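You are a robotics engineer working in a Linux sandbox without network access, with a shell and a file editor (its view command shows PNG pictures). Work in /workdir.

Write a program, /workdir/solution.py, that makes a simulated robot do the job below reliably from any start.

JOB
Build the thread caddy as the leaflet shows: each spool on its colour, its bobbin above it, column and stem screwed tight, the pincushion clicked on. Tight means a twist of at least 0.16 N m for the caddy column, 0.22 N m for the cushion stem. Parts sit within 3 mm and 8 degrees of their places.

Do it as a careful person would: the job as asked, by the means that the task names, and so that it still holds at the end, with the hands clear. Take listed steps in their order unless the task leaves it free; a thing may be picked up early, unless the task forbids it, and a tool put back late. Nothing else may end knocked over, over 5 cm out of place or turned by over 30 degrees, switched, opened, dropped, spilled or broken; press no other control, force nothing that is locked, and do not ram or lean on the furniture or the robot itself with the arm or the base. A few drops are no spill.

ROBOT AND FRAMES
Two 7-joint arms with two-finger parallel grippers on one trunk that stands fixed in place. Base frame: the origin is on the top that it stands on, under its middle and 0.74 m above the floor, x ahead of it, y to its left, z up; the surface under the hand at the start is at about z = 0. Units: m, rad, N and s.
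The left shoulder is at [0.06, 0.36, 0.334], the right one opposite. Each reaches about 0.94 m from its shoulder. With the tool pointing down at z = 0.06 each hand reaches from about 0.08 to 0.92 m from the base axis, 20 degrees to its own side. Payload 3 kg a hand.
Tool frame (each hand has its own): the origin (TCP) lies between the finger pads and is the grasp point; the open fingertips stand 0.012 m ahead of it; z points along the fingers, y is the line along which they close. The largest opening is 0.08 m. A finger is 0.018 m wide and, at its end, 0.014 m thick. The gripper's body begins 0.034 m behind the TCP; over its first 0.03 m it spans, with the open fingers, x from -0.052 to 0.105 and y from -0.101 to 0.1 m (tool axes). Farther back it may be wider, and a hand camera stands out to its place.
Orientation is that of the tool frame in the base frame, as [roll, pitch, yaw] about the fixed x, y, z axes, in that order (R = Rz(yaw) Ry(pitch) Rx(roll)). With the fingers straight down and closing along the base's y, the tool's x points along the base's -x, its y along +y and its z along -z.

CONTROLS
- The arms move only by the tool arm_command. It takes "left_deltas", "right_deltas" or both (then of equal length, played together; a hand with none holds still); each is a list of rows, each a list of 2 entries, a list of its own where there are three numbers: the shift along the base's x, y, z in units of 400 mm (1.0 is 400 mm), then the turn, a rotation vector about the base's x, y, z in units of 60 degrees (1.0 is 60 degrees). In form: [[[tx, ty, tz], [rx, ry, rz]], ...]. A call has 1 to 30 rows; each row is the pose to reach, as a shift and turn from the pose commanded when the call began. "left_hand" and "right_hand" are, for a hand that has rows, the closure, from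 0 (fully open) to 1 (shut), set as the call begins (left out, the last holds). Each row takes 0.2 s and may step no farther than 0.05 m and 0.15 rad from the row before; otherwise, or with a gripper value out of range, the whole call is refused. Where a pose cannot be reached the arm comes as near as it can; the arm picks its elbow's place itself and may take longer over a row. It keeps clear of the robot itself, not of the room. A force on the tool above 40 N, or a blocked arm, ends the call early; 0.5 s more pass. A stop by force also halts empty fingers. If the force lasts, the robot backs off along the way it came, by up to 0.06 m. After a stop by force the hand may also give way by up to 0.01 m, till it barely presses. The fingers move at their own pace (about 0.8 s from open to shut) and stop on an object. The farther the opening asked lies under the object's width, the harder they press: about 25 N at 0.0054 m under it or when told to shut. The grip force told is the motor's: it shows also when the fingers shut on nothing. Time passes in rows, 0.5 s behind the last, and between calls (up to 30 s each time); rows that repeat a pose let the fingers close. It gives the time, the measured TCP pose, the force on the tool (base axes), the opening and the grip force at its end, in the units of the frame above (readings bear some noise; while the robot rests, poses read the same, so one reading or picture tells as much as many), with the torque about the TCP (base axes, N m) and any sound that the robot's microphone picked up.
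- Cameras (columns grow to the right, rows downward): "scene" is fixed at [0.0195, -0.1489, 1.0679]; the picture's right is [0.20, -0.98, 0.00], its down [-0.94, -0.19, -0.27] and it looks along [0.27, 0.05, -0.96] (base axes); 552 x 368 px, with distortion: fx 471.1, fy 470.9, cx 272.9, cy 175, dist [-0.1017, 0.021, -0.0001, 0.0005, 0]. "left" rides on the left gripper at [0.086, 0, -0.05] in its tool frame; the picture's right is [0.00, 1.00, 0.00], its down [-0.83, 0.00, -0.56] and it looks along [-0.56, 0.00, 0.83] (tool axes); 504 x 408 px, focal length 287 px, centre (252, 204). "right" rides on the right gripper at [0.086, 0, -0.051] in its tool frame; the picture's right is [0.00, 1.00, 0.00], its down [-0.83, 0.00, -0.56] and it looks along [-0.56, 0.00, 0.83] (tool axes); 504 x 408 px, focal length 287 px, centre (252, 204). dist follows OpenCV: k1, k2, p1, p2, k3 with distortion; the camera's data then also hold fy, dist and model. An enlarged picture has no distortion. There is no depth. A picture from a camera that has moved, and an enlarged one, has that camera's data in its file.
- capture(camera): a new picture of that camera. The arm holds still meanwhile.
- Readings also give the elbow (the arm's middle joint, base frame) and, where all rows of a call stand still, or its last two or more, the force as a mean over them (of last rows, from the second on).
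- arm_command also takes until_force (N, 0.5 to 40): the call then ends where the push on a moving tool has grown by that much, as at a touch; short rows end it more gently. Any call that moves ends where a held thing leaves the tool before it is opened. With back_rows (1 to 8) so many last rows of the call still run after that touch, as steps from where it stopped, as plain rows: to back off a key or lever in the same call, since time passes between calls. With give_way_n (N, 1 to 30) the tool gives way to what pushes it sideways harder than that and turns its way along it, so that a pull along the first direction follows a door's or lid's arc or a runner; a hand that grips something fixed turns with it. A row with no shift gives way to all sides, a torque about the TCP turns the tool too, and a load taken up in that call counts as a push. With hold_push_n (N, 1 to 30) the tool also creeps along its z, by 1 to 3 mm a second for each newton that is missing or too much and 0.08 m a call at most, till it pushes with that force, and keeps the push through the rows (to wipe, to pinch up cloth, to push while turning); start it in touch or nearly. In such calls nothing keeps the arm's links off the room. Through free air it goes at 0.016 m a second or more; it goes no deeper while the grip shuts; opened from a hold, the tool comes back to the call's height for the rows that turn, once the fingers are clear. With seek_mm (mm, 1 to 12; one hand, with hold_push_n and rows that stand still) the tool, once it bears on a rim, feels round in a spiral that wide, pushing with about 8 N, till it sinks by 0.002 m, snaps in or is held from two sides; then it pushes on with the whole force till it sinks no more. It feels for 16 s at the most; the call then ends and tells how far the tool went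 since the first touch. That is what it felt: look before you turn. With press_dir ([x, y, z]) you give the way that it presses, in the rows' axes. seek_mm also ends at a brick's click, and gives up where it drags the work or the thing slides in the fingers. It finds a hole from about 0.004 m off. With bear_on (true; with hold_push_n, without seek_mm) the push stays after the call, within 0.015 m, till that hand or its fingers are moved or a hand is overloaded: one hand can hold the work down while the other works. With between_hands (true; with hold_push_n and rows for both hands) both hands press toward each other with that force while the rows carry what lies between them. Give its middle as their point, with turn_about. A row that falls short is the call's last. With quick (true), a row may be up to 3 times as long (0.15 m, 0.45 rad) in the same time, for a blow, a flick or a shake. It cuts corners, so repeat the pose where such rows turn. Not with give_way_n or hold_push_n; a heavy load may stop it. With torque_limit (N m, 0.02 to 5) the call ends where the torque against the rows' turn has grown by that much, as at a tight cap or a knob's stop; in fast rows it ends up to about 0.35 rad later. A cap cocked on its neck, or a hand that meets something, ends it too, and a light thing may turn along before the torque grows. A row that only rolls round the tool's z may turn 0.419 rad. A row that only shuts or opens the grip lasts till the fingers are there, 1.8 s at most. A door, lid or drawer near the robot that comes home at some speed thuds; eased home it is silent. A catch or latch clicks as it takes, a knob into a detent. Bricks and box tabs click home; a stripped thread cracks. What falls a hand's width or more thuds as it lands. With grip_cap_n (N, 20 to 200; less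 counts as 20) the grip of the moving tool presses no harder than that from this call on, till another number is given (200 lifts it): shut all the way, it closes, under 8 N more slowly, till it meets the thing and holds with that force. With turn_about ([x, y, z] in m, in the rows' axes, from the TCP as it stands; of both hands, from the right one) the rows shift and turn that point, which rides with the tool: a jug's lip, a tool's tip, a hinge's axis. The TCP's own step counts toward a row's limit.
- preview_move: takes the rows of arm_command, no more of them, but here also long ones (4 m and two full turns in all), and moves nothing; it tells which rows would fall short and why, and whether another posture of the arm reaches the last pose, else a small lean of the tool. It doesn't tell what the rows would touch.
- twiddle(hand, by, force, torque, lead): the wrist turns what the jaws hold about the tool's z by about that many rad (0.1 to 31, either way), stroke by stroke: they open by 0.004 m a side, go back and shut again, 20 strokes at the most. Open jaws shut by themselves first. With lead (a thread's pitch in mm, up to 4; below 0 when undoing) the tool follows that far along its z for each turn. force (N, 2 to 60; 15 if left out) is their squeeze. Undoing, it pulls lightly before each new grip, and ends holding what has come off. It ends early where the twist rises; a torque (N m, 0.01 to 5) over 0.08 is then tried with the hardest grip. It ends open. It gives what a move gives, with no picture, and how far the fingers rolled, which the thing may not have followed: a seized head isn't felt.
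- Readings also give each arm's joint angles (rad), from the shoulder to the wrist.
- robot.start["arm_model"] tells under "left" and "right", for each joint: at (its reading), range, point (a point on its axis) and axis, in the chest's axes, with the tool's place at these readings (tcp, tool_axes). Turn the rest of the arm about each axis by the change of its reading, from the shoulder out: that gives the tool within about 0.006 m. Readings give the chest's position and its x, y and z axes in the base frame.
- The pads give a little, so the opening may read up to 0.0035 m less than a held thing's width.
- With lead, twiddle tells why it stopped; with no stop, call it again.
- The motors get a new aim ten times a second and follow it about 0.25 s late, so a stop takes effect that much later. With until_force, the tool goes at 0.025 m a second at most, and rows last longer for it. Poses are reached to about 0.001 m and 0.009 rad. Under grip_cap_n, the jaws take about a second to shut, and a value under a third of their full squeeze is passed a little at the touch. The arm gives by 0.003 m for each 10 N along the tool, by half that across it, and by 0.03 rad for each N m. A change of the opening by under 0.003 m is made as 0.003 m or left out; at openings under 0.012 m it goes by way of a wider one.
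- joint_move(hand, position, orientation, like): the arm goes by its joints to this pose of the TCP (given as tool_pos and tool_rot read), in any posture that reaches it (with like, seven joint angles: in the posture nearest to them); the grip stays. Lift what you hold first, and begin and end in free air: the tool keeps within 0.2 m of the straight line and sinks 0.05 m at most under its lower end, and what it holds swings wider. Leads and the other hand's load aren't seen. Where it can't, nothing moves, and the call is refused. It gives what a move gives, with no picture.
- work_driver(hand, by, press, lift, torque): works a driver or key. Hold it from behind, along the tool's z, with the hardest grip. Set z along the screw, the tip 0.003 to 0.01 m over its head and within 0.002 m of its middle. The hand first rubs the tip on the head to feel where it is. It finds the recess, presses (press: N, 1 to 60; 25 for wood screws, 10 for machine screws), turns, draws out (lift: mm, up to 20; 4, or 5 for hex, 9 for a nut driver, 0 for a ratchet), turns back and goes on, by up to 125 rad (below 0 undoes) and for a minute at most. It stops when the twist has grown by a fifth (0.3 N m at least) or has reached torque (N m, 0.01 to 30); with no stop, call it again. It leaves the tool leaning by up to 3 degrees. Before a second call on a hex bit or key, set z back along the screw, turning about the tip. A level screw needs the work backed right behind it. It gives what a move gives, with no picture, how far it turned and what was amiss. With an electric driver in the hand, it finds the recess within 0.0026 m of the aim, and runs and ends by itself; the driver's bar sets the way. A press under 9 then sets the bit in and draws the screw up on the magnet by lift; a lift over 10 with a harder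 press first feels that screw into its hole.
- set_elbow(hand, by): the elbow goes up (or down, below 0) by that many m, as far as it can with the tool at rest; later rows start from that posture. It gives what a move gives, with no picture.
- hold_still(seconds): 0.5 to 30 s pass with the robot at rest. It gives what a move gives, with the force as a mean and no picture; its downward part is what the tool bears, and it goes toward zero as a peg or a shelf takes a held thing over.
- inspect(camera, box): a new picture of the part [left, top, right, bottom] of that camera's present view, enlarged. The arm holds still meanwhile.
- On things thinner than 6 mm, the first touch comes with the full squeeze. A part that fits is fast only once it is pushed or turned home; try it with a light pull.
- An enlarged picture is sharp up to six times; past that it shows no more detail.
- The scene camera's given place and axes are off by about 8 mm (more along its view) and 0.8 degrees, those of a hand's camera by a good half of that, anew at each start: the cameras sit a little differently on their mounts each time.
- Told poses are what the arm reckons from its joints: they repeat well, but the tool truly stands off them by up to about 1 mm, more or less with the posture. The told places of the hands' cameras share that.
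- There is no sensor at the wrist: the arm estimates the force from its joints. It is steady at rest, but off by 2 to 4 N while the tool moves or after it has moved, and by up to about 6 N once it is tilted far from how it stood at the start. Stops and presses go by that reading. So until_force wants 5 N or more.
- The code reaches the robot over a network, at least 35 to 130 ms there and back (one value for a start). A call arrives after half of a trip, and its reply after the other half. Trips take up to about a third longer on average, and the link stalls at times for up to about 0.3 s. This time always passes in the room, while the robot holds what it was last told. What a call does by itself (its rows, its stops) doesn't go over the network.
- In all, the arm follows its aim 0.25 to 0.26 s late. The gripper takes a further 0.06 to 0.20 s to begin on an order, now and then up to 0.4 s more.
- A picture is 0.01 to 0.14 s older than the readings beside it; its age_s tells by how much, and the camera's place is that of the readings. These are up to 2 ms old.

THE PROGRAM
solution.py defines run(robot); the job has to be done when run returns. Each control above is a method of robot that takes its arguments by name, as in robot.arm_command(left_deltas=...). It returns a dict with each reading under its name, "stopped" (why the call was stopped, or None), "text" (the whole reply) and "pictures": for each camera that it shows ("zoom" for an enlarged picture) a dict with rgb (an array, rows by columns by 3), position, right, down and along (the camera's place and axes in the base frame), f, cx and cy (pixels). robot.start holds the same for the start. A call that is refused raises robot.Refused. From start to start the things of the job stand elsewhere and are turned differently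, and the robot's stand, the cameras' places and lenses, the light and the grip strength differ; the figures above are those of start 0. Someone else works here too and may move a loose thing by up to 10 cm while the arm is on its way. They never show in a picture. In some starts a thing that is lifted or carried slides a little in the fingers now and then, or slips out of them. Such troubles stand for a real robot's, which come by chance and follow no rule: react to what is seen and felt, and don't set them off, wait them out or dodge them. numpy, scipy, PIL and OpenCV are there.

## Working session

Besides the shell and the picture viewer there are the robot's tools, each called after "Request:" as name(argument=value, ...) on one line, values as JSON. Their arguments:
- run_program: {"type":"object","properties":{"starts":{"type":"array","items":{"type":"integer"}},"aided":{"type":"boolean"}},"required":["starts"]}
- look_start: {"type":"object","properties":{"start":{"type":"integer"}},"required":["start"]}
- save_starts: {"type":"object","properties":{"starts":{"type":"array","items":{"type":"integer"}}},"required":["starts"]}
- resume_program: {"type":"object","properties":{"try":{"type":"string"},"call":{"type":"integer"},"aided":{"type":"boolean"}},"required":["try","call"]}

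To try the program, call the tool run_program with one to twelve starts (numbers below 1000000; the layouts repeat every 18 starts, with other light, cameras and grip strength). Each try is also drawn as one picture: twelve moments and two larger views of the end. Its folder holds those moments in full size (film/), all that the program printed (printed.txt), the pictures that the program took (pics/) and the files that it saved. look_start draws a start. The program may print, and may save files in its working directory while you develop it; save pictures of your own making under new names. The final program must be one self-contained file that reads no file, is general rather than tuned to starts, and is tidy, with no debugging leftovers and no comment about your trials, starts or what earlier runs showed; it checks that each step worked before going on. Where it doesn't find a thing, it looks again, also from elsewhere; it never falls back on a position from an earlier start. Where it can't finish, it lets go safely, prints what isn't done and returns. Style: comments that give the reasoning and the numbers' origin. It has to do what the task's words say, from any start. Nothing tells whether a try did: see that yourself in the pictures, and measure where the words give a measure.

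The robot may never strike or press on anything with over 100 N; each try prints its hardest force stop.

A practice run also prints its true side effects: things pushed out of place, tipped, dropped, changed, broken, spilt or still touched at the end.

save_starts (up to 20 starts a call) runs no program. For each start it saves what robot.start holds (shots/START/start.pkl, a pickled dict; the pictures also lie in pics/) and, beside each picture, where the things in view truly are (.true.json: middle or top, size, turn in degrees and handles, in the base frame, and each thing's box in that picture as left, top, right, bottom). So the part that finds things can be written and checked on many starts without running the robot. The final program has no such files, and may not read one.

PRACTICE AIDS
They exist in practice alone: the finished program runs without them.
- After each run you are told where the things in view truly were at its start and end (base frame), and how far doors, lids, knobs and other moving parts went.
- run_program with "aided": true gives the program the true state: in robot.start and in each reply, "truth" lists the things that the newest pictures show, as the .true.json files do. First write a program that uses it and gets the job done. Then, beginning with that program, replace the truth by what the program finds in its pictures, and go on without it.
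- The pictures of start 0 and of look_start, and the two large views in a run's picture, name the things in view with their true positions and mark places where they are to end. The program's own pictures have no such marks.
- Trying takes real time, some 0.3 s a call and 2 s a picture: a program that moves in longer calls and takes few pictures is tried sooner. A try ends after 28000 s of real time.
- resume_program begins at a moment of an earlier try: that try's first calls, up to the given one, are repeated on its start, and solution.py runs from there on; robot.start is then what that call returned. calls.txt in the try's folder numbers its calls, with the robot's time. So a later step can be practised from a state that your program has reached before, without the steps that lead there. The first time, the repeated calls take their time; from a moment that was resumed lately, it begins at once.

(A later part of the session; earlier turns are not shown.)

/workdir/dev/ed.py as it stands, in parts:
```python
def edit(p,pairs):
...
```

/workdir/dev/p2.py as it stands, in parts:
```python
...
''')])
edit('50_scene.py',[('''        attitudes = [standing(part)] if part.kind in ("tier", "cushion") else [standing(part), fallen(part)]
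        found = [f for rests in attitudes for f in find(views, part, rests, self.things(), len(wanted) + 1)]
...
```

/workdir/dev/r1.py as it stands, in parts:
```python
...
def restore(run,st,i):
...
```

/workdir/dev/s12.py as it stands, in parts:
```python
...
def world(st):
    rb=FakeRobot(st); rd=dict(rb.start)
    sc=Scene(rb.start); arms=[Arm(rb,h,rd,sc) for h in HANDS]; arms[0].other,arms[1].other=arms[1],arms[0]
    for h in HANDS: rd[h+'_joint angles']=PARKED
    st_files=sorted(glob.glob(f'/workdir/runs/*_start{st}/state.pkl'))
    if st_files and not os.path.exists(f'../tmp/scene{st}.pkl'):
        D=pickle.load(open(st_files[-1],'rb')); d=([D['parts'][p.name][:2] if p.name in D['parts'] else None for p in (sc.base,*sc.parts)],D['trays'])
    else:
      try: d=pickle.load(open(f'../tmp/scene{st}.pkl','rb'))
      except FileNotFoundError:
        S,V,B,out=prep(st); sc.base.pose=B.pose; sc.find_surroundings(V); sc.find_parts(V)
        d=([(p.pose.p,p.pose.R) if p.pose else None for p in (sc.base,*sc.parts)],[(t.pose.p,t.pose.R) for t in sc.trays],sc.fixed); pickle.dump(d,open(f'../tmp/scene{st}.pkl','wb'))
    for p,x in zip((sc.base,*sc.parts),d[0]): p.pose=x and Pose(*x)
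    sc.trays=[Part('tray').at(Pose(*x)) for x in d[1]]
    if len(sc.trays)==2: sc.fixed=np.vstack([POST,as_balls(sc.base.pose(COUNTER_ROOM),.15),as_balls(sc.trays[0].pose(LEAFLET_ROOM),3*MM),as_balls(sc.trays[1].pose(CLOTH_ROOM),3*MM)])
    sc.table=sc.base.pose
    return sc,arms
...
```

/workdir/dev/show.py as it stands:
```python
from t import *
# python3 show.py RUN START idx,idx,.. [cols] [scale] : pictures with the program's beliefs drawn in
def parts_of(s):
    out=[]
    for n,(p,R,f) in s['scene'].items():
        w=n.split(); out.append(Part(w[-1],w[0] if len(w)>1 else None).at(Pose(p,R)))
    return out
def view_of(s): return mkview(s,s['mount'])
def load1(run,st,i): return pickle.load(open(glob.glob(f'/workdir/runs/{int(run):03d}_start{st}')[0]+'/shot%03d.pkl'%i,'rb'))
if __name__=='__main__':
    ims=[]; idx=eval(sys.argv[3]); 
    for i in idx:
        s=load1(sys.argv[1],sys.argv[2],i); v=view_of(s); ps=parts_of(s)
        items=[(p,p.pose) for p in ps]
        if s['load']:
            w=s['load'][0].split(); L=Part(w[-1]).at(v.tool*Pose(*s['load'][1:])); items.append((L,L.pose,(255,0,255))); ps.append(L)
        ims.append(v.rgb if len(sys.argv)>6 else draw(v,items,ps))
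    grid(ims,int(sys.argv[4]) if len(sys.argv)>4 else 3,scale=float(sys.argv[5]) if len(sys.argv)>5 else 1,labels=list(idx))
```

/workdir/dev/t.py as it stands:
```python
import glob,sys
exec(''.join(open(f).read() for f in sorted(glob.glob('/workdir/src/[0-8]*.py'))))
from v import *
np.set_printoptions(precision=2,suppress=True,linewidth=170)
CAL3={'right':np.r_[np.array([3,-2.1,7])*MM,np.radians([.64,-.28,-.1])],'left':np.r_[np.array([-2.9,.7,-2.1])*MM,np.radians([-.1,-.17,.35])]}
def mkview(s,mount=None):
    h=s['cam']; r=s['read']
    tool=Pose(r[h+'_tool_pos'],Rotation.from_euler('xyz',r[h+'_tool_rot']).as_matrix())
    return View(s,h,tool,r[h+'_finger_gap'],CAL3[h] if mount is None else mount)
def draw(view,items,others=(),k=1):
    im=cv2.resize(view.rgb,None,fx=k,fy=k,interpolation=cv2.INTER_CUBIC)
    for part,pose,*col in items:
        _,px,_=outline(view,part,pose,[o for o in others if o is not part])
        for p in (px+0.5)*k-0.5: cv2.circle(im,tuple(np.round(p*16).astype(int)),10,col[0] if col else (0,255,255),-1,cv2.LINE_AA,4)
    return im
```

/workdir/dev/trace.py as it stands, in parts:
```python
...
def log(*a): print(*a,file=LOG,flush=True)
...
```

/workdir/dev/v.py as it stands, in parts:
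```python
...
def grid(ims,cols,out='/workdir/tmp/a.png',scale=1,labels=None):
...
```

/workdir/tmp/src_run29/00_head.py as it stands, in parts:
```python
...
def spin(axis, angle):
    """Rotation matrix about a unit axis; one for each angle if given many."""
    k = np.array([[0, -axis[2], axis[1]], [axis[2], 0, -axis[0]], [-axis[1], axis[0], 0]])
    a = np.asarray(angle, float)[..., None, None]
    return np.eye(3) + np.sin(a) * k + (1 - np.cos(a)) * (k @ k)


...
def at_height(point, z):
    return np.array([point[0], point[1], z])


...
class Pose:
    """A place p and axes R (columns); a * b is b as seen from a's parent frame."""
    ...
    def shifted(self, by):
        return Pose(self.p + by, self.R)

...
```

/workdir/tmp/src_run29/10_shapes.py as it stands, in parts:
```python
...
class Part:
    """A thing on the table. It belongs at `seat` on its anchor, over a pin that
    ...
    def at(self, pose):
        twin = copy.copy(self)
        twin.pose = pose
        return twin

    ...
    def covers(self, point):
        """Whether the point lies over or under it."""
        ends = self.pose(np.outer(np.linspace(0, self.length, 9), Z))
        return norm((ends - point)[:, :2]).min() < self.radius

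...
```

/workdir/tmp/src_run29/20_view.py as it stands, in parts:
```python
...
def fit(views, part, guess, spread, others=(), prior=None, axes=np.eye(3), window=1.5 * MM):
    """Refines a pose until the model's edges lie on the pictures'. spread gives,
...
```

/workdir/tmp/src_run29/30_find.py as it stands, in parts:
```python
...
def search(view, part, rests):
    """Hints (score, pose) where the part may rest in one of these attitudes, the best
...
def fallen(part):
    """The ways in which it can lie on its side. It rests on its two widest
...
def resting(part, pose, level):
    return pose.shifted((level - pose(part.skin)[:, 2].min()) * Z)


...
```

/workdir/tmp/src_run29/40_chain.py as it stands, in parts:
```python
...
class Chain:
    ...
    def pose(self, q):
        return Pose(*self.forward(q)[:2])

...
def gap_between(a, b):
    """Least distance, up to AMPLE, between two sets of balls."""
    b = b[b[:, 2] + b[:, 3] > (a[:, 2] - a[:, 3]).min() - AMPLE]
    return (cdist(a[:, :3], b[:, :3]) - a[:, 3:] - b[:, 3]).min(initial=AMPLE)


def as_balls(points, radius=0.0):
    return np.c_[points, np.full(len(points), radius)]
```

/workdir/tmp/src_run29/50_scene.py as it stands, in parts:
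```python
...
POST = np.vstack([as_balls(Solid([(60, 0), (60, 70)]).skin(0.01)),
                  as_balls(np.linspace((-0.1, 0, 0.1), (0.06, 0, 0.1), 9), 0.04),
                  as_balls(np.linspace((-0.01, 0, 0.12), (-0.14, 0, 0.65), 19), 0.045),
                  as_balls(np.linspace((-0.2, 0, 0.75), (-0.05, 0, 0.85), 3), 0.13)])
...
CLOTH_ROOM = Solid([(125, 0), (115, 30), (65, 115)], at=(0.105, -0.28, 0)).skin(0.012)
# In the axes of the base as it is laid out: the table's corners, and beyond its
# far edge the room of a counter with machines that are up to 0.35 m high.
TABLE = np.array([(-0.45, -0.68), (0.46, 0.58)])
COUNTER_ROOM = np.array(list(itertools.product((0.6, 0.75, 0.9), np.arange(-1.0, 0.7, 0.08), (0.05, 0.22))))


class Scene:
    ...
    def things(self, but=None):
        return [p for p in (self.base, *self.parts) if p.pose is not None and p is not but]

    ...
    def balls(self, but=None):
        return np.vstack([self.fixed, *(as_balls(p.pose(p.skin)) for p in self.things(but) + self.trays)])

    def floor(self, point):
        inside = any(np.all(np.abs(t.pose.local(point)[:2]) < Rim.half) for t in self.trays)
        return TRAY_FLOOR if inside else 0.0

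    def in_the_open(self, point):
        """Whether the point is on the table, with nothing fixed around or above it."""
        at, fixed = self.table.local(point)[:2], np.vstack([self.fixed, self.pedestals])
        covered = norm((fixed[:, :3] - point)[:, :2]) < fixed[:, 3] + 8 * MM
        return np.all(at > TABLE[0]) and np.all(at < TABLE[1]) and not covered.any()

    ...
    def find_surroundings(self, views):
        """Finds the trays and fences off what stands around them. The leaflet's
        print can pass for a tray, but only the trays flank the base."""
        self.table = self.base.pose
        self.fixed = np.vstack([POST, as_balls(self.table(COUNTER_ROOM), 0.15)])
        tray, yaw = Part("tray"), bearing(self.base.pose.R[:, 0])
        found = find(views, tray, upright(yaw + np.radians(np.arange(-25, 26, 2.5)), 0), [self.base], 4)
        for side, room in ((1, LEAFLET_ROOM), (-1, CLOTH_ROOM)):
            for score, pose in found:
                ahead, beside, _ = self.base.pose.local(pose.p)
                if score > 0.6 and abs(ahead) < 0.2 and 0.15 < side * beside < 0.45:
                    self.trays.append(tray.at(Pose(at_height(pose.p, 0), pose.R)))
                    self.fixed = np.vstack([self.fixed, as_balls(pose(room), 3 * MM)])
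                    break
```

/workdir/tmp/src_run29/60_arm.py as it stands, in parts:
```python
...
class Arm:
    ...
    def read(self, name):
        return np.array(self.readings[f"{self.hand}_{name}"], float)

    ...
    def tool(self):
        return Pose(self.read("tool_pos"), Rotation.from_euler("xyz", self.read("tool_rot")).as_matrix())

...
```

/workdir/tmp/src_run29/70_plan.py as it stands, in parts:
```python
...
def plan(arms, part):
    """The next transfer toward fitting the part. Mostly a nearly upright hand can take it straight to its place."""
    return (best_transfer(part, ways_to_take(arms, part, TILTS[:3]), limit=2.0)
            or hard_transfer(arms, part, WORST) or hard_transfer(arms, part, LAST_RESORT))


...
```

View /workdir/tmp/a.png

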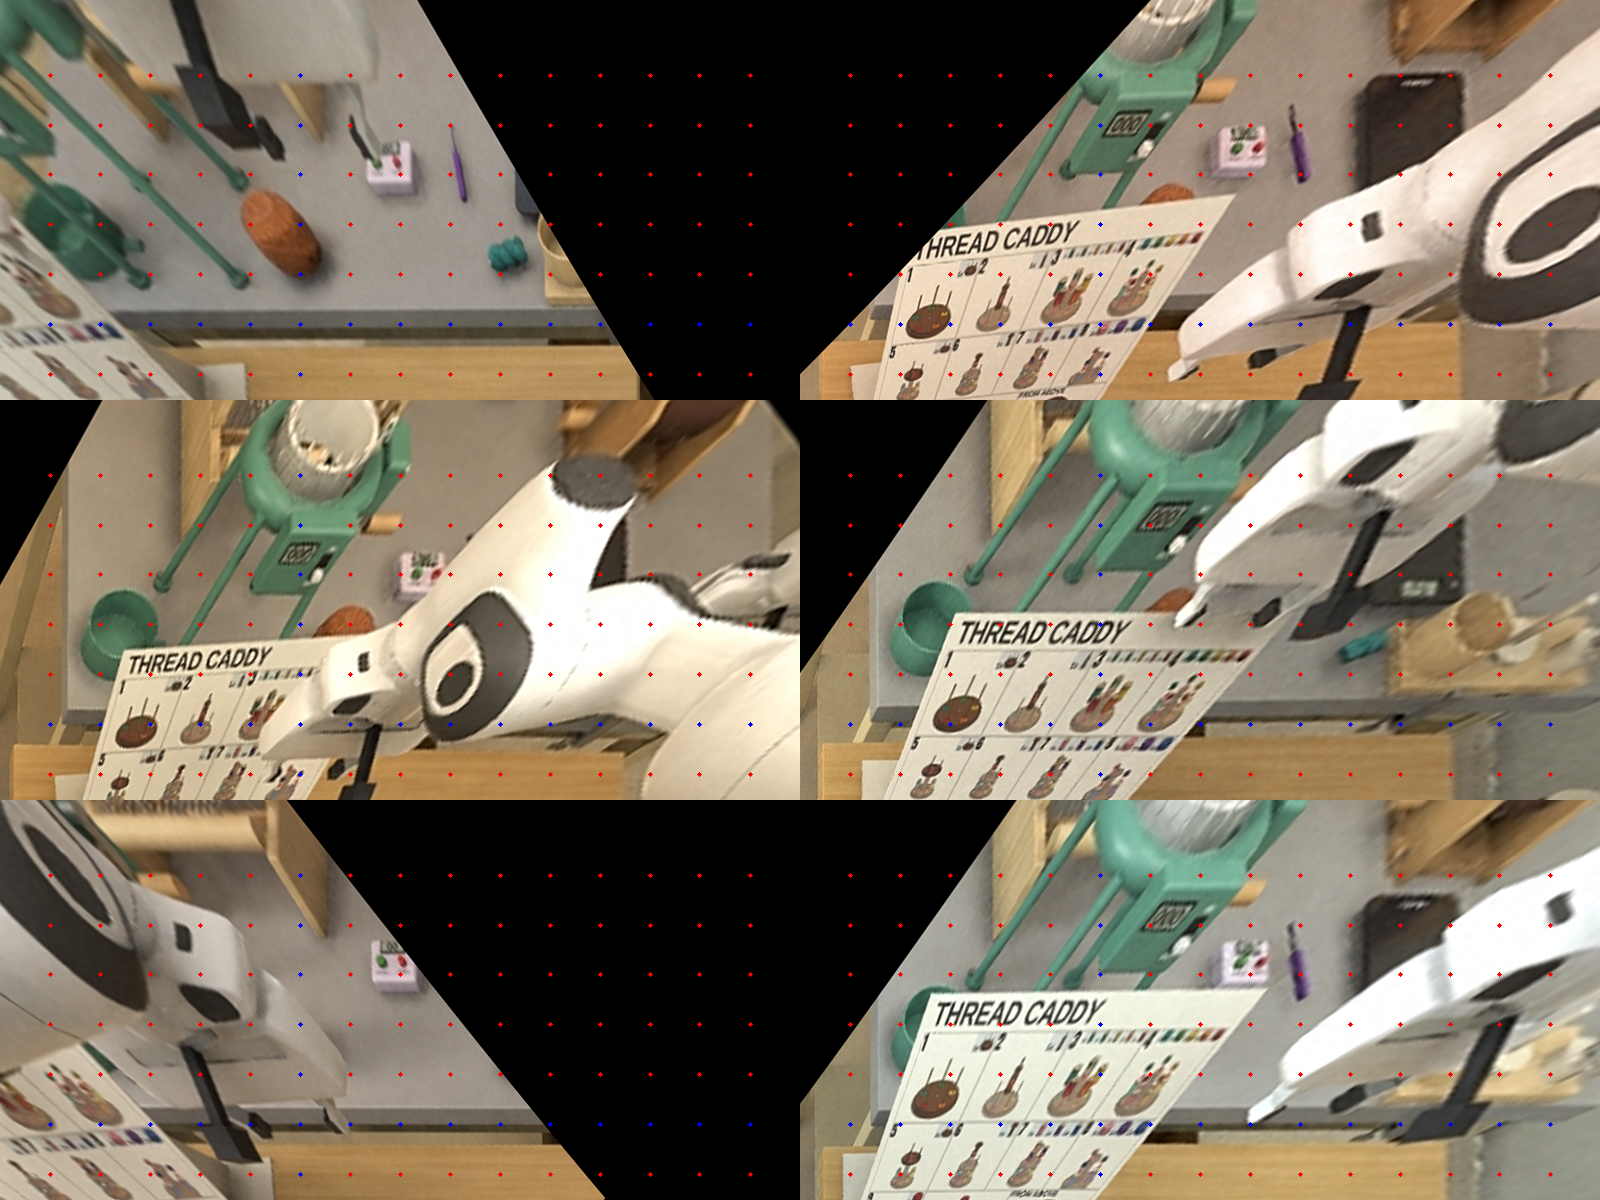

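```bash
cd /workdir/dev; cat > e30.py <<'E'
from ed import *
edit('50_scene.py',[
('''# In the axes of the base as it is laid out: the table's corners, and beyond its
# far edge the room of a counter with machines that are up to 0.35 m high.
TABLE = np.array([(-0.45, -0.68), (0.46, 0.58)])
COUNTER_ROOM = np.array(list(itertools.product((0.6, 0.75, 0.9), np.arange(-1.0, 0.7, 0.08), (0.05, 0.22))))
''','''# In the axes of the base as it is laid out: the table's corners, the edge of the counter beyond it (20 mm
# higher), and the room of the machines on that. They are up to 0.35 m high and at its ends reach its edge.
TABLE = np.array([(-0.45, -0.68), (0.46, 0.58)])
COUNTER_EDGE = np.array([(x, y, 0.015) for x in (0.5, 0.52, 0.54) for y in np.arange(-0.8, 0.2, 0.02)])
MACHINE_ROOM = np.array([(x, y, z) for x in (0.62, 0.7, 0.85) for y in np.arange(-1.0, 0.7, 0.08)
                         for z in (0.05, 0.135, 0.22) if x > 0.65 or not -0.56 < y < 0.16])
'''),
("np.vstack([POST, as_balls(self.table(COUNTER_ROOM), 0.15)])",
 "np.vstack([POST, as_balls(self.table(COUNTER_EDGE), 0.015),\n                                as_balls(self.table(MACHINE_ROOM), 0.15)])")])
E
python e30.py; sed -i 's/as_balls(sc.base.pose(COUNTER_ROOM),.15)/as_balls(sc.base.pose(COUNTER_EDGE),.015),as_balls(sc.base.pose(MACHINE_ROOM),.15)/' s12.py; grep -ln COUNTER_ROOM *.py ../src/*
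cat > g4.py <<'E'
from r1 import *
run,st,shot,name=int(sys.argv[1]),int(sys.argv[2]),int(sys.argv[3]),sys.argv[4]
sc,arms,a=restore(run,st,shot)
for b in arms: b.load=None
part=[p for p in sc.parts if p.name==name][0]
rng=np.random.default_rng(int(sys.argv[5]))
for x in np.arange(.42,-.36,-.09):
    line=f'{x:5.2f} '
    for y in np.arange(.5,-.65,-.09):
        rests=fallen(part); rest=Pose(0*Z,spin(Z,rng.uniform(0,6.3)))*rests[0]
        p=at_height(sc.table((x,y,0)),0); rest=rest.shifted(p-at_height(rest(part.middle),0))
        part.pose=resting(part,rest,sc.floor(p)); sk=part.pose(part.skin)
        B=np.vstack([sc.balls(part),sc.pedestals])
        if not sc.in_the_open(p) or gap_between(as_balls(sk),B)<.002 or any(o.covers(p) for o in sc.things(part)): line+='  .  '; continue
        T=plan(arms,part)
        line+=' XX  ' if T is None else ('%4.1f'%T.cost+('h' if T.spot is None else 'c' if T.part is not part else 'b' if T.spot.lies else 's'))
    print(line,flush=True)
E
(OMP_NUM_THREADS=1 timeout 1500 python g4.py 29 59 176 'purple spool' 0 > ../tmp/g4a.txt 2>&1 &)
grep -n "does not find" -B75 ../runs/029_start65/log.txt | cut -c1-170 | head -110
```

```text
e30.py
1192-  c845 t1470 l joint  -> [271.2 143.1 312.7] gap 48.6 F[-0.9 -0.5 -0.4] g30  
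1193-  c846 t1471 l joint  -> [270.9 142.8 272.2] gap 48.6 F[-1.   0.  -0.2] g29  
1194-  shot 185 f 461
1195-  HOLD 0.85 [-3.27 0.20 15.40 | sw 11.0 side 0.0]
1196-  LOOKOUT [20.  0.  0.]
1197-  c849 t1472 l arm_c  -> [291.8 142.7 262.9] gap 48.6 F[ 0.7  1.7 -2.3] g30  
1198-  shot 186 f 459
1199-  HOLD 0.86 [-2.79 0.29 15.10 | sw 10.4 side 0.0]
1200-  shot 187 f 657
1201-  ANCHOR 0.78 [271.6 142.8 136.1 | ax 0.0 0.0 | yaw 2.3]
1202-  c852 t1476 l arm_c  -> [271.1 143.3 262.3] gap 48.6 F[-0.2  1.3 -1.2] g30  
1203-  c854 t1477 l arm_c  -> [270.9 142.1 240.1] gap 48.6 F[-0.2  1.   0.1] g30  
1204-  c855 t1478 l arm_c  -> [271.3 142.7 240. ] gap 48.6 F[-0.1  1.   0.7] g30  
1205-  c856 t1480 l arm_c {'until_force': 7} -> [271.1 142.6 238.7] gap 48.6 F[-2.  -0.1  1.7] g30  stopped in row 5 (left hand): the force on the tool changed by as much
1206-  FEEL left 7.2
1207-  c857 t1480 l arm_c  -> [270.9 142.9 263. ] gap 48.6 F[-0.4  1.9 -0.5] g30  
1208-  LOOKOUT [20.  0.  0.]
1209-  c859 t1481 l arm_c  -> [292.4 142.9 262.8] gap 48.6 F[-1.   0.1 -2.4] g30  
1210-  shot 188 f 455
1211-  HOLD 0.87 [-2.80 0.10 15.58 | sw 10.3 side 0.0]
1212-  shot 189 f 654
1213-  ANCHOR 0.78 [271.5 142.6 136.0 | ax 0.0 0.0 | yaw 2.3]
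1214-  c862 t1485 l arm_c  -> [271.2 142.6 262.3] gap 48.6 F[ 2.1  1.5 -0.8] g29  
1215-  c864 t1486 l arm_c  -> [271.5 142.6 240.8] gap 48.6 F[0.2 2.  2.5] g29  
1216-  c865 t1488 l arm_c {'until_force': 7} -> [271.2 142.8 239. ] gap 48.6 F[-0.2  0.4  1.8] g30  stopped in row 5 (left hand): the force on the tool changed by as much
1217-  c866 t1489 l arm_c {'until_force': 7} -> [271.1 142.9 238.7] gap 48.6 F[-0.3 -1.7  0.9] g30  stopped in row 3 (left hand): the force on the tool changed by as much
1218-  FEEL left 6.9
1219-  c867 t1490 l arm_c  -> [271.2 143.  262.8] gap 48.6 F[ 0.3  0.1 -2.4] g30  
1220-  LOOKOUT [20.  0.  0.]
1221-  c869 t1491 l arm_c  -> [291.7 142.6 262.6] gap 48.6 F[-0.9  1.2 -0.1] g30  
1222-  shot 190 f 457
1223-  HOLD 0.86 [-2.65 0.26 15.33 | sw 10.3 side 0.1]
1224-  shot 191 f 654
1225-  ANCHOR 0.78 [271.6 142.7 136.1 | ax 0.0 0.0 | yaw 2.3]
1226-  c872 t1495 l arm_c  -> [273.4 142.8 262.1] gap 48.5 F[0.4 0.2 0.2] g29  
1227-  c874 t1496 l arm_c  -> [273.1 142.7 240.4] gap 48.5 F[-1.3  0.1 -1.3] g29  
1228-  c875 t1497 l arm_c {'until_force': 7} -> [273.6 142.6 240. ] gap 48.5 F[-2.6  0.4  0. ] g30  stopped in row 4 (left hand): the force on the tool changed by as much
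1229-  FEEL left 8.4
1230-  c876 t1498 l arm_c  -> [273.2 142.7 262.4] gap 48.5 F[-0.7  0.4  1.1] g30  
1231-  LOOKOUT [20.  0.  0.]
1232-  c878 t1499 l arm_c  -> [292.4 142.8 262.7] gap 48.5 F[-0.7  1.4 -0.5] g29  
1233-  shot 192 f 456
1234-  HOLD 0.86 [-2.70 0.30 15.60 | sw 10.2 side 0.1]
1235-  shot 193 f 654
1236-  ANCHOR 0.78 [271.6 142.8 135.9 | ax 0.0 0.0 | yaw 2.3]
1237-  c881 t1503 l arm_c  -> [270.5 142.9 262.1] gap 48.5 F[ 0.1  0.  -0.6] g30  
1238-  c883 t1504 l arm_c  -> [269.8 142.8 240.7] gap 48.5 F[-0.5  1.8 -2. ] g30  
1239-  c884 t1506 l arm_c {'until_force': 7} -> [270.9 142.5 238.7] gap 48.5 F[-1.4  3.5  1.2] g30  stopped in row 5 (left hand): the force on the tool changed by as much
1240-  c885 t1507 l arm_c {'until_force': 7} -> [270.9 142.8 238.4] gap 48.5 F[-1.4  3.1  1.5] g29  stopped in row 4 (left hand): the force on the tool changed by as much
1241-  FEEL left 6.7
1242-  c886 t1508 l arm_c  -> [270.  142.7 262.6] gap 48.5 F[ 1.  -0.3 -0.7] g30  
1243-  LOOKOUT [20.  0.  0.]
1244-  c888 t1509 l arm_c  -> [291.9 142.8 262.5] gap 48.5 F[ 0.5  0.8 -1.2] g29  
1245-  shot 194 f 457
1246-  HOLD 0.86 [-2.69 0.36 15.74 | sw 10.2 side 0.1]
1247-  shot 195 f 654
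1248-  ANCHOR 0.79 [271.5 142.6 136.0 | ax 0.0 0.0 | yaw 2.3]
1249-  c891 t1513 l arm_c  -> [271.6 144.2 261.9] gap 48.5 F[-0.6  0.2 -0.8] g29  
1250-  c893 t1514 l arm_c  -> [271.4 143.9 240.5] gap 48.5 F[-0.4  1.3  0.3] g29  
1251-  c894 t1516 l arm_c {'until_force': 7} -> [271.4 143.6 238.3] gap 48.5 F[-1.3  1.3  1. ] g29  stopped in row 6 (left hand): the force on the tool changed by as much
1252-  c895 t1517 l arm_c {'until_force': 7} -> [271.  143.8 237.6] gap 48.5 F[-1.2  1.2 -0.6] g30  stopped in row 4 (left hand): the force on the tool changed by as much
1253-  FEEL left 5.7
1254-  c896 t1518 l arm_c  -> [271.5 144.1 263.1] gap 48.5 F[-0.9  0.9 -0.1] g29  
1255-  LOOKOUT [20.  0.  0.]
1256-  c898 t1519 l arm_c  -> [291.5 142.7 263.1] gap 48.5 F[ 0.8  0.  -0.2] g29  
1257-  shot 196 f 459
1258-  HOLD 0.89 [-4.41 0.08 15.70 | sw 14.5 side 0.1]
1259-  shot 197 f 657
1260-  ANCHOR 0.77 [271.6 142.6 135.9 | ax 0.0 0.0 | yaw 2.3]
1261-  c901 t1524 l arm_c  -> [271.4 142.  263.6] gap 48.5 F[-0.1  0.1 -1.6] g30  
1262-  c903 t1524 l arm_c  -> [271.2 141.2 241.1] gap 48.5 F[-1.8  0.8 -2.8] g29  
1263-  c904 t1526 l arm_c {'until_force': 7} -> [271.7 141.1 238.9] gap 48.5 F[-1.2  2.   0.1] g29  stopped in row 4 (left hand): the force on the tool changed by as much
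1264-  c905 t1527 l arm_c {'until_force': 7} -> [271.8 141.3 238.7] gap 48.5 F[-0.1  1.5 -0.1] g30  stopped in row 4 (left hand): the force on the tool changed by as much
1265-  FEEL left 6.5
1266-  c906 t1528 l arm_c  -> [271.4 141.8 263.1] gap 48.5 F[-1.2 -0.3 -0.5] g29  
1267:  SETBACK in advance : the cushion does not find its pin (last agreement 0.77)
```

```bash
cd /workdir/dev; cat ../runs/029_start58/printed.txt; grep -n "SETBACK.*fell short" -B14 ../runs/029_start58/log.txt | cut -c1-220
```

```text
green bobbin: the right arm was stopped: it fell short
green bobbin: the right arm was stopped: it fell short
cushion: the cushion is not where it was
The caddy is built.
504-  c367 t631 r arm_c {'until_force': 7} -> [292.7 286.2 105. ] gap 19.4 F[-0.1  0.5 -0.7] g41  stopped in row 7 (right hand): the force on the tool changed by as much as was asked; the commanded pose now lies on the r
505-  c368 t632 r arm_c {'until_force': 7} -> [291.9 287.5 103.6] gap 19.4 F[-1.3  4.   1.9] g41  
506-  FEEL left 2.8
507-  c369 t634 r arm_c  -> [292.2 285.3 131.6] gap 19.4 F[-1.   1.2 -2.3] g41  
508-  c371 t634 r arm_c  -> [290.6 285.3 131.7] gap 19.4 F[ 0.2  1.  -1.9] g41  
509-  shot 80 f 547
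510-  HOLD 0.86 [-3.07 0.13 17.03 | sw 2.7 side -0.1]
511-  shot 81 f 657
512-  ANCHOR 0.79 [251.9 252.5 -0.3 | ax 0.0 0.0 | yaw 5.9]
513-  c375 t639 r arm_c  -> [289.  285.9 110.6] gap 19.4 F[-1.  -0.1 -0.5] g41  
514-  c376 t641 r arm_c {'until_force': 7} -> [289.1 286.3 105.4] gap 19.4 F[-1.2  1.3 -1.7] g41  stopped in row 7 (right hand): the force on the tool changed by as much as was asked; the commanded pose now lies on the r
515-  c377 t642 r arm_c {'until_force': 7} -> [289.1 286.3 105.4] gap 19.4 F[-0.7  0.9  3.9] g41  
516-  FEEL left 4.5
517-  c378 t643 r arm_c  -> [289.  286.  127.2] gap 19.4 F[-1.3  1.4 -1.8] g41  
518:  SETBACK in advance : the right arm was stopped: it fell short (last agreement 0.79)
--
599-  c441 t734 r arm_c {'until_force': 7} -> [292.6 286.3 105.3] gap 19.4 F[-1.1  0.6 -1.1] g41  stopped in row 7 (right hand): the force on the tool changed by as much as was asked; the commanded pose now lies on the r
600-  c442 t735 r arm_c {'until_force': 7} -> [292.5 286.3 105.3] gap 19.4 F[-1.6 -0.4 -2.3] g41  stopped in row 3 (right hand): the force on the tool changed by as much as was asked; the commanded pose now lies on the r
601-  FEEL left 4.2
602-  c443 t736 r arm_c  -> [292.1 285.8 132. ] gap 19.4 F[-1.7  0.3 -2. ] g41  
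603-  c445 t737 r arm_c  -> [290.5 285.4 132. ] gap 19.4 F[-1.7  0.7 -1.2] g42  
604-  shot 98 f 550
605-  HOLD 0.89 [-2.94 0.22 16.85 | sw 3.3 side -0.1]
606-  shot 99 f 657
607-  ANCHOR 0.79 [251.8 252.2 0.1 | ax 0.0 0.0 | yaw 6.0]
608-  c449 t741 r arm_c  -> [289.  286.  110.6] gap 19.4 F[-0.9  1.3 -2.8] g41  
609-  c450 t743 r arm_c {'until_force': 7} -> [288.8 286.1 105.2] gap 19.4 F[-2.2  0.4 -1.9] g41  stopped in row 7 (right hand): the force on the tool changed by as much as was asked; the commanded pose now lies on the r
610-  c451 t744 r arm_c {'until_force': 7} -> [288.9 286.9 105.2] gap 19.4 F[-3.2 -0.4  4.7] g41  
611-  FEEL left 4.2
612-  c452 t745 r arm_c  -> [289.1 285.5 127.2] gap 19.4 F[-2.9 -0.2 -3. ] g41  
613:  SETBACK in advance : the right arm was stopped: it fell short (last agreement 0.79)
```

```bash
cd /workdir/dev; sed -n 1170,1192p ../runs/029_start65/log.txt | cut -c1-170; echo ...;  sed -n '1267,$p' ../runs/029_start65/log.txt | grep -v " joint " | cut -c1-170; OMP_NUM_THREADS=1 python show.py 29 65 "[184,186,187,194,196,197]" 3 1
```

```text
  c828 t1450 r joint  -> [ 246.7 -789.4  712.5] gap 30.6 F[ 1.7 -0.8  0.6] g0  
  c829 t1452 l arm_c {'left_hand': 0.26249999999999996} -> [246.7 791.3 712.2] gap 59.1 F[-1.   0.7  1.4] g0  
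  c830 t1454 l joint  -> [457.9 724.8 554.3] gap 59.1 F[-1.   0.2 -1. ] g0  
  c831 t1455 l joint  -> [531.5 577.7 300.4] gap 59.1 F[-1.   0.  -1.8] g0  
  c832 t1457 l joint  -> [402.  415.6  80.8] gap 59.1 F[ 0.5 -2.5 -0.8] g0  
  shot 182 f 746
  LOCATE 0.87 cushion [401.4 417.0 4.2 | ax -0.0 0.0 | yaw 0.3]
  c835 t1459 l arm_c {'until_force': 7} -> [401.7 416.9  63.5] gap 59.1 F[ 1.6 -0.1 -0.5] g0  
  FEEL left 0.3
  shot 183 f 643
  LOCATE 0.81 cushion [401.4 417.2 4.3 | ax -0.0 0.0 | yaw 0.3]
  c837 t1460 l arm_c  -> [402.  417.1  55.5] gap 59.1 F[ 0.2 -0.4  0.3] g0  
  c838 t1460 l arm_c  -> [401.8 417.   55.6] gap 59.1 F[ 0.2 -0.2  0.4] g0  
  c839 t1462 l arm_c {'until_force': 7} -> [401.5 416.7  21.3] gap 59.1 F[ 0.3 -0.2  1.7] g0  
  FEEL left -0.0
  c840 t1464 l arm_c {'left_hand': 1.0} -> [401.1 417.3  21.4] gap 48.7 F[-0.5  0.5  0.7] g30  
  c841 t1465 l arm_c  -> [400.7 417.1  80.7] gap 48.7 F[-0.8  0.3  1.4] g30  
  shot 184 f 468
  HOLD 0.90 [-4.35 0.66 15.15 | sw 14.5 side 0.1]
  DEST None l 0.77 hd  -48 p -0.25 d0
  c843 t1467 l joint  -> [400.2 416.5 120.9] gap 48.7 F[-0.6  2.2  0.1] g30  
  c844 t1468 l joint  -> [383.8 256.6 218.6] gap 48.7 F[-1.1 -0.1 -0.9] g30  
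  c845 t1470 l joint  -> [271.2 143.1 312.7] gap 48.6 F[-0.9 -0.5 -0.4] g30  
...
  SETBACK in advance : the cushion does not find its pin (last agreement 0.77)
  RECOVER
  c907 t1530 l hold_ {'seconds': 1.0} -> [271.4 141.7 262.9] gap 48.5 F[-1.3 -0.1 -0.1] g29  
  shot 198 f 287
  shot 199 f 287
  shot 200 f 287
  shot 201 f 287
  shot 202 f 287
  shot 203 f 287
  shot 204 f 287
  shot 205 f 287
     base [272.2 142.6 -0.1 | ax 0.0 0.0 | yaw 1.8]
     tier [272.2 142.6 109.9 | ax 0.0 0.0 | yaw 2.5]
  MISSING []
  shot 206 f 465
  HOLD 0.87 [-4.06 0.29 15.54 | sw 14.4 side 0.3]
  DEST None l 0.82 hd  -18 p -0.25 d0
  shot 207 f 462
  HOLD 0.86 [-3.87 0.57 15.57 | sw 13.8 side 0.3]
  LOOKOUT [20.  0.  0.]
  c942 t1579 l arm_c  -> [291.9 142.  262.1] gap 48.4 F[-1.7  1.3 -2.2] g29  
  shot 208 f 462
  HOLD 0.86 [-3.85 0.25 15.69 | sw 14.3 side 0.4]
  shot 209 f 657
  ANCHOR 0.72 [271.3 142.5 136.1 | ax 0.0 0.0 | yaw 2.1]
  c945 t1584 l arm_c  -> [271.  142.5 262.2] gap 48.4 F[-0.9 -0.7 -0.4] g29  
  c947 t1584 l arm_c  -> [271.4 142.1 240.9] gap 48.4 F[-1.7  1.  -1.6] g29  
  c948 t1586 l arm_c {'until_force': 7} -> [271.4 142.1 232.9] gap 48.4 F[-3.  -1.6  3.3] g29  
  FEEL left 0.6
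  c949 t1589 l arm_c {'hold_push_n': 12} -> [271.7 142.  232.8] gap 48.4 F[-5.8  0.5 11.3] g29  
  c950 t1592 l arm_c {'hold_push_n': 18} -> [271.8 141.9 232.6] gap 48.4 F[-8.5  2.5 20. ] g29  
  c951 t1594 l arm_c {'hold_push_n': 24} -> [271.6 142.  231.5] gap 48.4 F[-10.5   5.3  25.5] g30  
     TEXT heard: snap
  c952 t1597 l arm_c {'hold_push_n': 4} -> [271.4 142.3 231.5] gap 48.4 F[-3.1 -0.4  1.7] g29  
  c953 t1598 l arm_c {'left_hand': 0.26249999999999996} -> [271.4 142.3 231.5] gap 59.4 F[-2.3 -0.7  1.4] g0  
  c954 t1599 l arm_c  -> [271.2 142.3 271.3] gap 59.4 F[-1.   1.7 -1. ] g0  
  c955 t1600 l arm_c  -> [271.3 142.  272.9] gap 59.4 F[-0.4  0.1 -1.8] g0  
```

View /workdir/tmp/a.png

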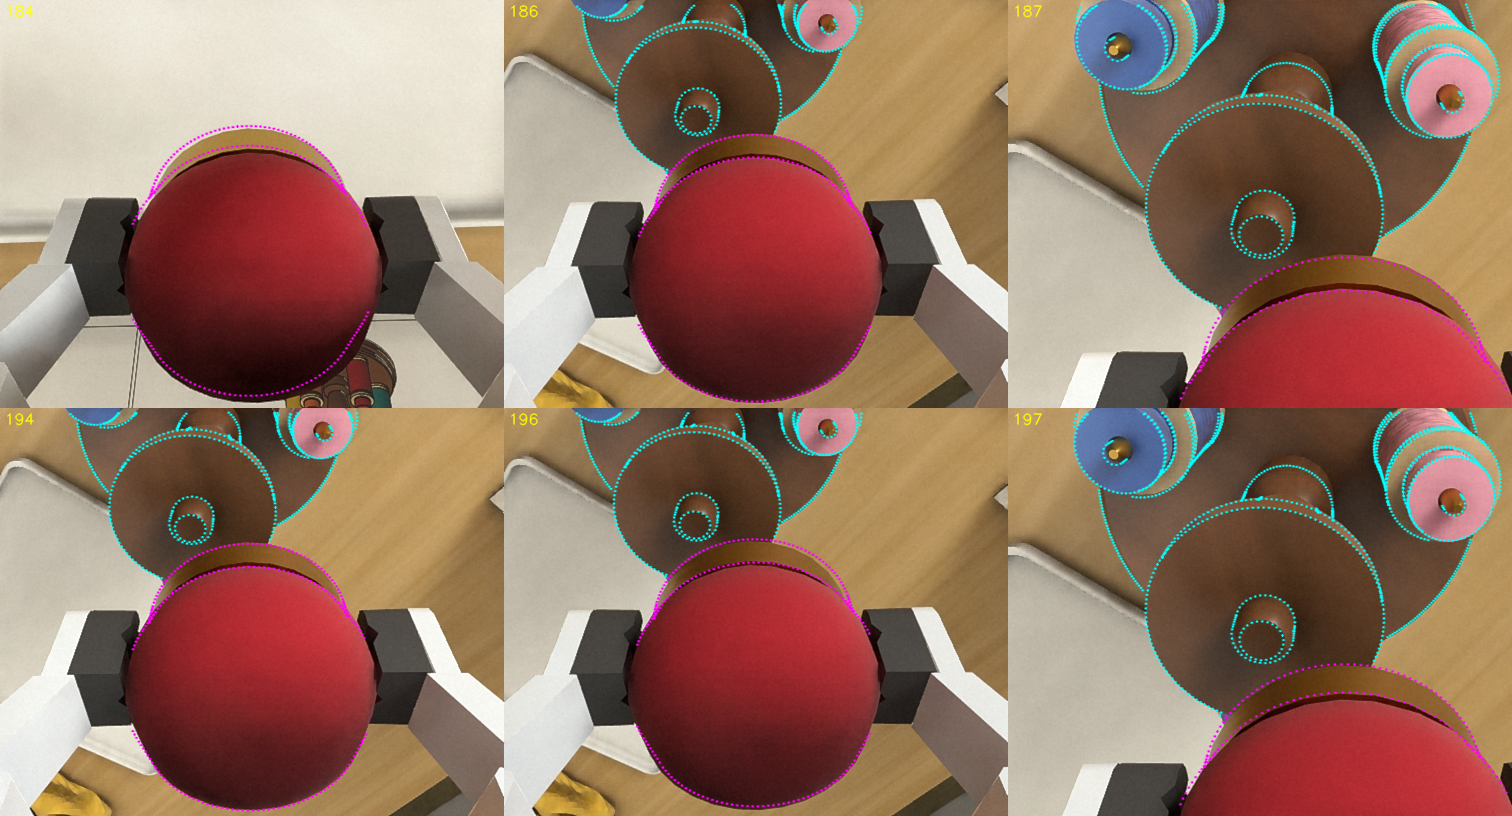

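```bash
cd /workdir/dev; sed -n '80,$p' ../src/20_view.py; for d in ../runs/029_start* ../runs/027_start*; do echo -n "$d: "; sed -n '/====  cushion/,$p' $d/log.txt | grep -E "HOLD|FEEL" | sed -E 's/.*HOLD ([0-9.]+) \[([-0-9.]+) .*sw ([-0-9.]+).*/(\2 \3)/; s/ *FEEL left /F/' | tr '\n' ' '; echo; done
```

```text
def outline(view, part, pose, others=()):
    """The part's edges that the view shows: points in the part, pixels, normals in the picture."""
    step = max(1.0 * MM, 3 * view.pixel_size(pose.p))
    points, tangents = part.edges(pose, view.eye, step)
    seen = view.shows(pose(points), others)
    points, tangents = points[seen], tangents[seen]
    pixels = view.project(pose(points))
    along = unit(view.project(pose(points + 0.1 * MM * tangents)) - pixels)
    return points, pixels, along[:, ::-1] * [1, -1]


def agreement(view, part, pose, others=()):
    """How well the picture's edges bear out this pose: near 0 by chance, 0.5 to 0.9 if right."""
    _, pixels, normals = outline(view, part, pose, others)
    return dot(sample(view.field, pixels), doubled(normals)).mean() if len(pixels) >= 12 else 0.0


def evidence(view, part, pose, shifts, others):
    """For each shift of the pose, the agreement above chance summed along the outline.
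    Unlike the mean, it does not favour a pose that hides its faint edges."""
    points, pixels, normals = outline(view, part, pose, others)
    once = np.unique(np.round(pixels / 4), axis=0, return_index=True)[1]
    pixels = view.project(pose(points[once]) + shifts[:, None])
    return (dot(sample(view.field, pixels), doubled(normals[once])) - 0.2).sum(1)


def match(view, part, pose, window, others=()):
    """For each model point the nearest clear edge along its normal, within the window (m)."""
    points, pixels, normals = outline(view, part, pose, others)
    if not len(points):
        return points, pixels, normals
    reach = max(2.0, window / view.pixel_size(pose(points.mean(0))))
    offsets = np.arange(-np.ceil(reach) - 1, np.ceil(reach) + 1.1, 0.5)
    across = pixels[:, None] + offsets[:, None] * normals[:, None]
    along = normals[:, None, ::-1] * [1, -1]
    profile = sum(sample(view.log, across + k * along) for k in (-1, 0, 1)) / 3
    slope = norm(profile[:, 2:] - profile[:, :-2])
    before, here, after = slope[:, :-2], slope[:, 1:-1], slope[:, 2:]
    offsets = offsets[2:-2]
    merit = (here >= before) * (here > after) * here / (here + 0.04) * np.exp(-0.7 * (offsets / reach) ** 2)
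    row, best = np.arange(len(points)), merit.argmax(1)
    a, b, c = before[row, best], here[row, best], after[row, best]
    found = offsets[best] + 0.25 * (a - c) / np.minimum(a - 2 * b + c, -1e-9)
    good = merit[row, best] > 0.22
    return points[good], (pixels + found[:, None] * normals)[good], normals[good]


def misses(view, pose, matches):
    """Distances (m) between the model's edges and the picture's."""
    points, pixels, normals = matches
    return dot(view.project(pose(points)) - pixels, normals) * view.pixel_size(pose(points))


def fit(views, part, guess, spread, others=(), prior=None, axes=np.eye(3), window=1.5 * MM):
    """Refines a pose until the model's edges lie on the pictures'. spread gives,
    in the given axes, how far each shift and turn may be expected from prior."""
    prior = prior or guess
    scale = np.kron(np.eye(2), axes) * np.asarray(spread)
    pose = guess
    for width in np.geomspace(window, 0.4 * MM, 5):
        found = [match(v, part, pose, width, others) for v in views]
        count = sum(len(m[0]) for m in found)
        if count < 10:
            break
        for _ in range(3):
            error = np.concatenate([misses(v, pose, m) for v, m in zip(views, found)])
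            slopes = np.array([np.concatenate([misses(v, pose.nudged(1e-5 * e), m) for v, m in zip(views, found)])
                               - error for e in np.eye(6)]).T / 1e-5
            # Neighbouring points err alike, so all together count as 30 of 0.1 mm each.
            weight = 30 / count / (0.1 * MM) ** 2 / (1 + (error / (0.3 * width)) ** 2) ** 2
            off, J = prior.way_to(pose), slopes @ scale
            normal = J.T @ (weight[:, None] * J) + np.eye(6)
            pose = prior.nudged(scale @ np.linalg.solve(normal, J.T @ (weight * (slopes @ off - error))))
    return pose


def measure(view, part, expected, guesses, shifts, spread, others=(), axes=np.eye(3)):
    """The pose that the picture bears out best. Edges lie so close together that a fit can
    lock on the wrong ones, so it starts from the likeliest of all guesses and shifts."""
    rated = []
    for guess in guesses:
        merits = evidence(view, part, guess, shifts, others)
        rated.append((merits.max(), guess.shifted(shifts[merits.argmax()])))
    starts = [expected, *(pose for _, pose in sorted(rated, key=lambda r: -r[0])[:4])]
    poses = [fit([view], part, start, spread, others, expected, axes, 0.8 * MM) for start in starts]
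    merits = [evidence(view, part, pose, np.zeros((1, 3)), others)[0] for pose in poses]
    merits[0] *= 1.04  # in a close call, nothing has moved
    return poses[np.argmax(merits)]


def lattice(reach, *steps):
    """All shifts that are whole numbers of these step vectors, each out to the reach."""
    counts = [np.arange(-(reach // norm(step)), reach // norm(step) + 1) for step in steps]
    return np.stack(np.meshgrid(*counts), -1).reshape(-1, len(steps)) @ np.array(steps)


../runs/029_start55: F0.9 F0.1 (-0.00 -0.3) (-0.33 -0.1) (0.19 -0.2) F0.3 
../runs/029_start57: F0.1 F-0.5 (-0.16 -0.2) (0.49 -0.6) (0.40 -0.4) F0.9 
../runs/029_start58: F0.1 F-0.2 (11.03 -34.2) (11.54 -35.1) (10.75 -34.9) F0.3 
../runs/029_start59: 
../runs/029_start62: F0.4 F0.2 (-3.80 14.4) (-3.89 14.5) (-3.93 14.6) F0.9 
../runs/029_start63: F0.3 F0.1 (-0.59 -0.0) (-0.22 -0.0) (-0.44 0.2) F0.6 
../runs/029_start65: F0.3 F-0.0 (-4.35 14.5) (-3.27 11.0) (-2.79 10.4) F7.2 (-2.80 10.3) F6.9 (-2.65 10.3) F8.4 (-2.70 10.2) F6.7 (-2.69 10.2) F5.7 (-4.41 14.5) F6.5 (-4.06 14.4) (-3.87 13.8) (-3.85 14.3) F0.6 
../runs/029_start66: F-0.3 F-0.2 (0.16 -0.1) (0.09 -0.1) (0.41 -0.1) F1.1 
../runs/029_start67: F0.1 F0.2 (-0.30 -0.4) (-0.30 -0.5) (-0.04 -0.6) F0.3 
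../runs/029_start68: F0.4 F0.3 (-0.96 -0.3) (-0.54 -0.2) (-0.40 0.2) F1.1 
../runs/029_start69: F0.1 F-0.1 (0.42 0.6) (-0.77 -0.0) (-0.43 -0.0) F0.6 
../runs/029_start70: F0.3 F-0.5 (-3.27 10.4) (-4.44 14.3) (-4.33 14.3) F0.5 
../runs/027_start36: F0.0 F0.0 (0.17 0.3) (0.63 -2.4) (1.00 -2.5) F1.3 
../runs/027_start38: F0.3 F-0.4 (1.39 -0.1) (1.55 -0.1) (1.36 -0.0) F0.6 
../runs/027_start40: F-0.3 F0.1 (-8.68 29.0) (-8.61 27.5) (-8.80 29.5) F0.0 
../runs/027_start42: F-0.1 F0.2 (-3.25 14.4) (-3.76 14.6) (-3.45 14.4) F0.6 
../runs/027_start43: F0.0 F-0.2 (-8.49 29.9) (-8.18 29.8) (-8.49 29.9) F0.5 
../runs/027_start45: F0.5 F-0.2 (-0.03 0.1) (0.08 0.3) (0.23 0.4) F0.3 
../runs/027_start46: F0.4 F-0.3 (-8.39 29.8) (-8.53 29.6) (-8.55 29.9) F0.0 
../runs/027_start53: F-0.2 F0.0 (0.29 -0.2) (0.13 -0.0) (0.49 0.1) F0.4 
```

```bash
cd /workdir/dev; cat > g5.py <<'E'
from show import *
import re
def holds(kind,runs=('029','027','028')):
    out=[]
    for r in runs:
      for d in sorted(glob.glob(f'/workdir/runs/{r}_start*')):
        L=open(d+'/log.txt').read().split('\n'); cur=''
        for i,l in enumerate(L):
            if l.startswith('===='): cur=l
            if 'HOLD' in l and kind in cur:
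                m=re.search(r'shot (\d+)',L[i-1])
                if m: out.append((int(r),int(d.split('start')[1]),int(m.group(1))))
    return out
if __name__=='__main__':
    H=holds('cushion'); ims=[]; seen=set(); lab=[]
    for r,st,i in H:
        if st in seen: continue
        seen.add(st); s=load1(r,st,i); v=view_of(s); L=Part('cushion').at(v.tool*Pose(*s['load'][1:]))
        L.pose=fit([v],L,L.pose,[.001,.001,.001,0.001,0.003,0.001],axes=v.tool.R)
        ims.append(draw(v,[(L,L.pose,(0,255,255))],[],2)[140:800,200:820]); lab.append(f'{st} {np.degrees(np.arccos(-s["load"][2][2,2])):.0f}')
    grid(ims[:8],4,scale=.75,labels=lab)
E
OMP_NUM_THREADS=1 python g5.py
```

```text
(no output)
```

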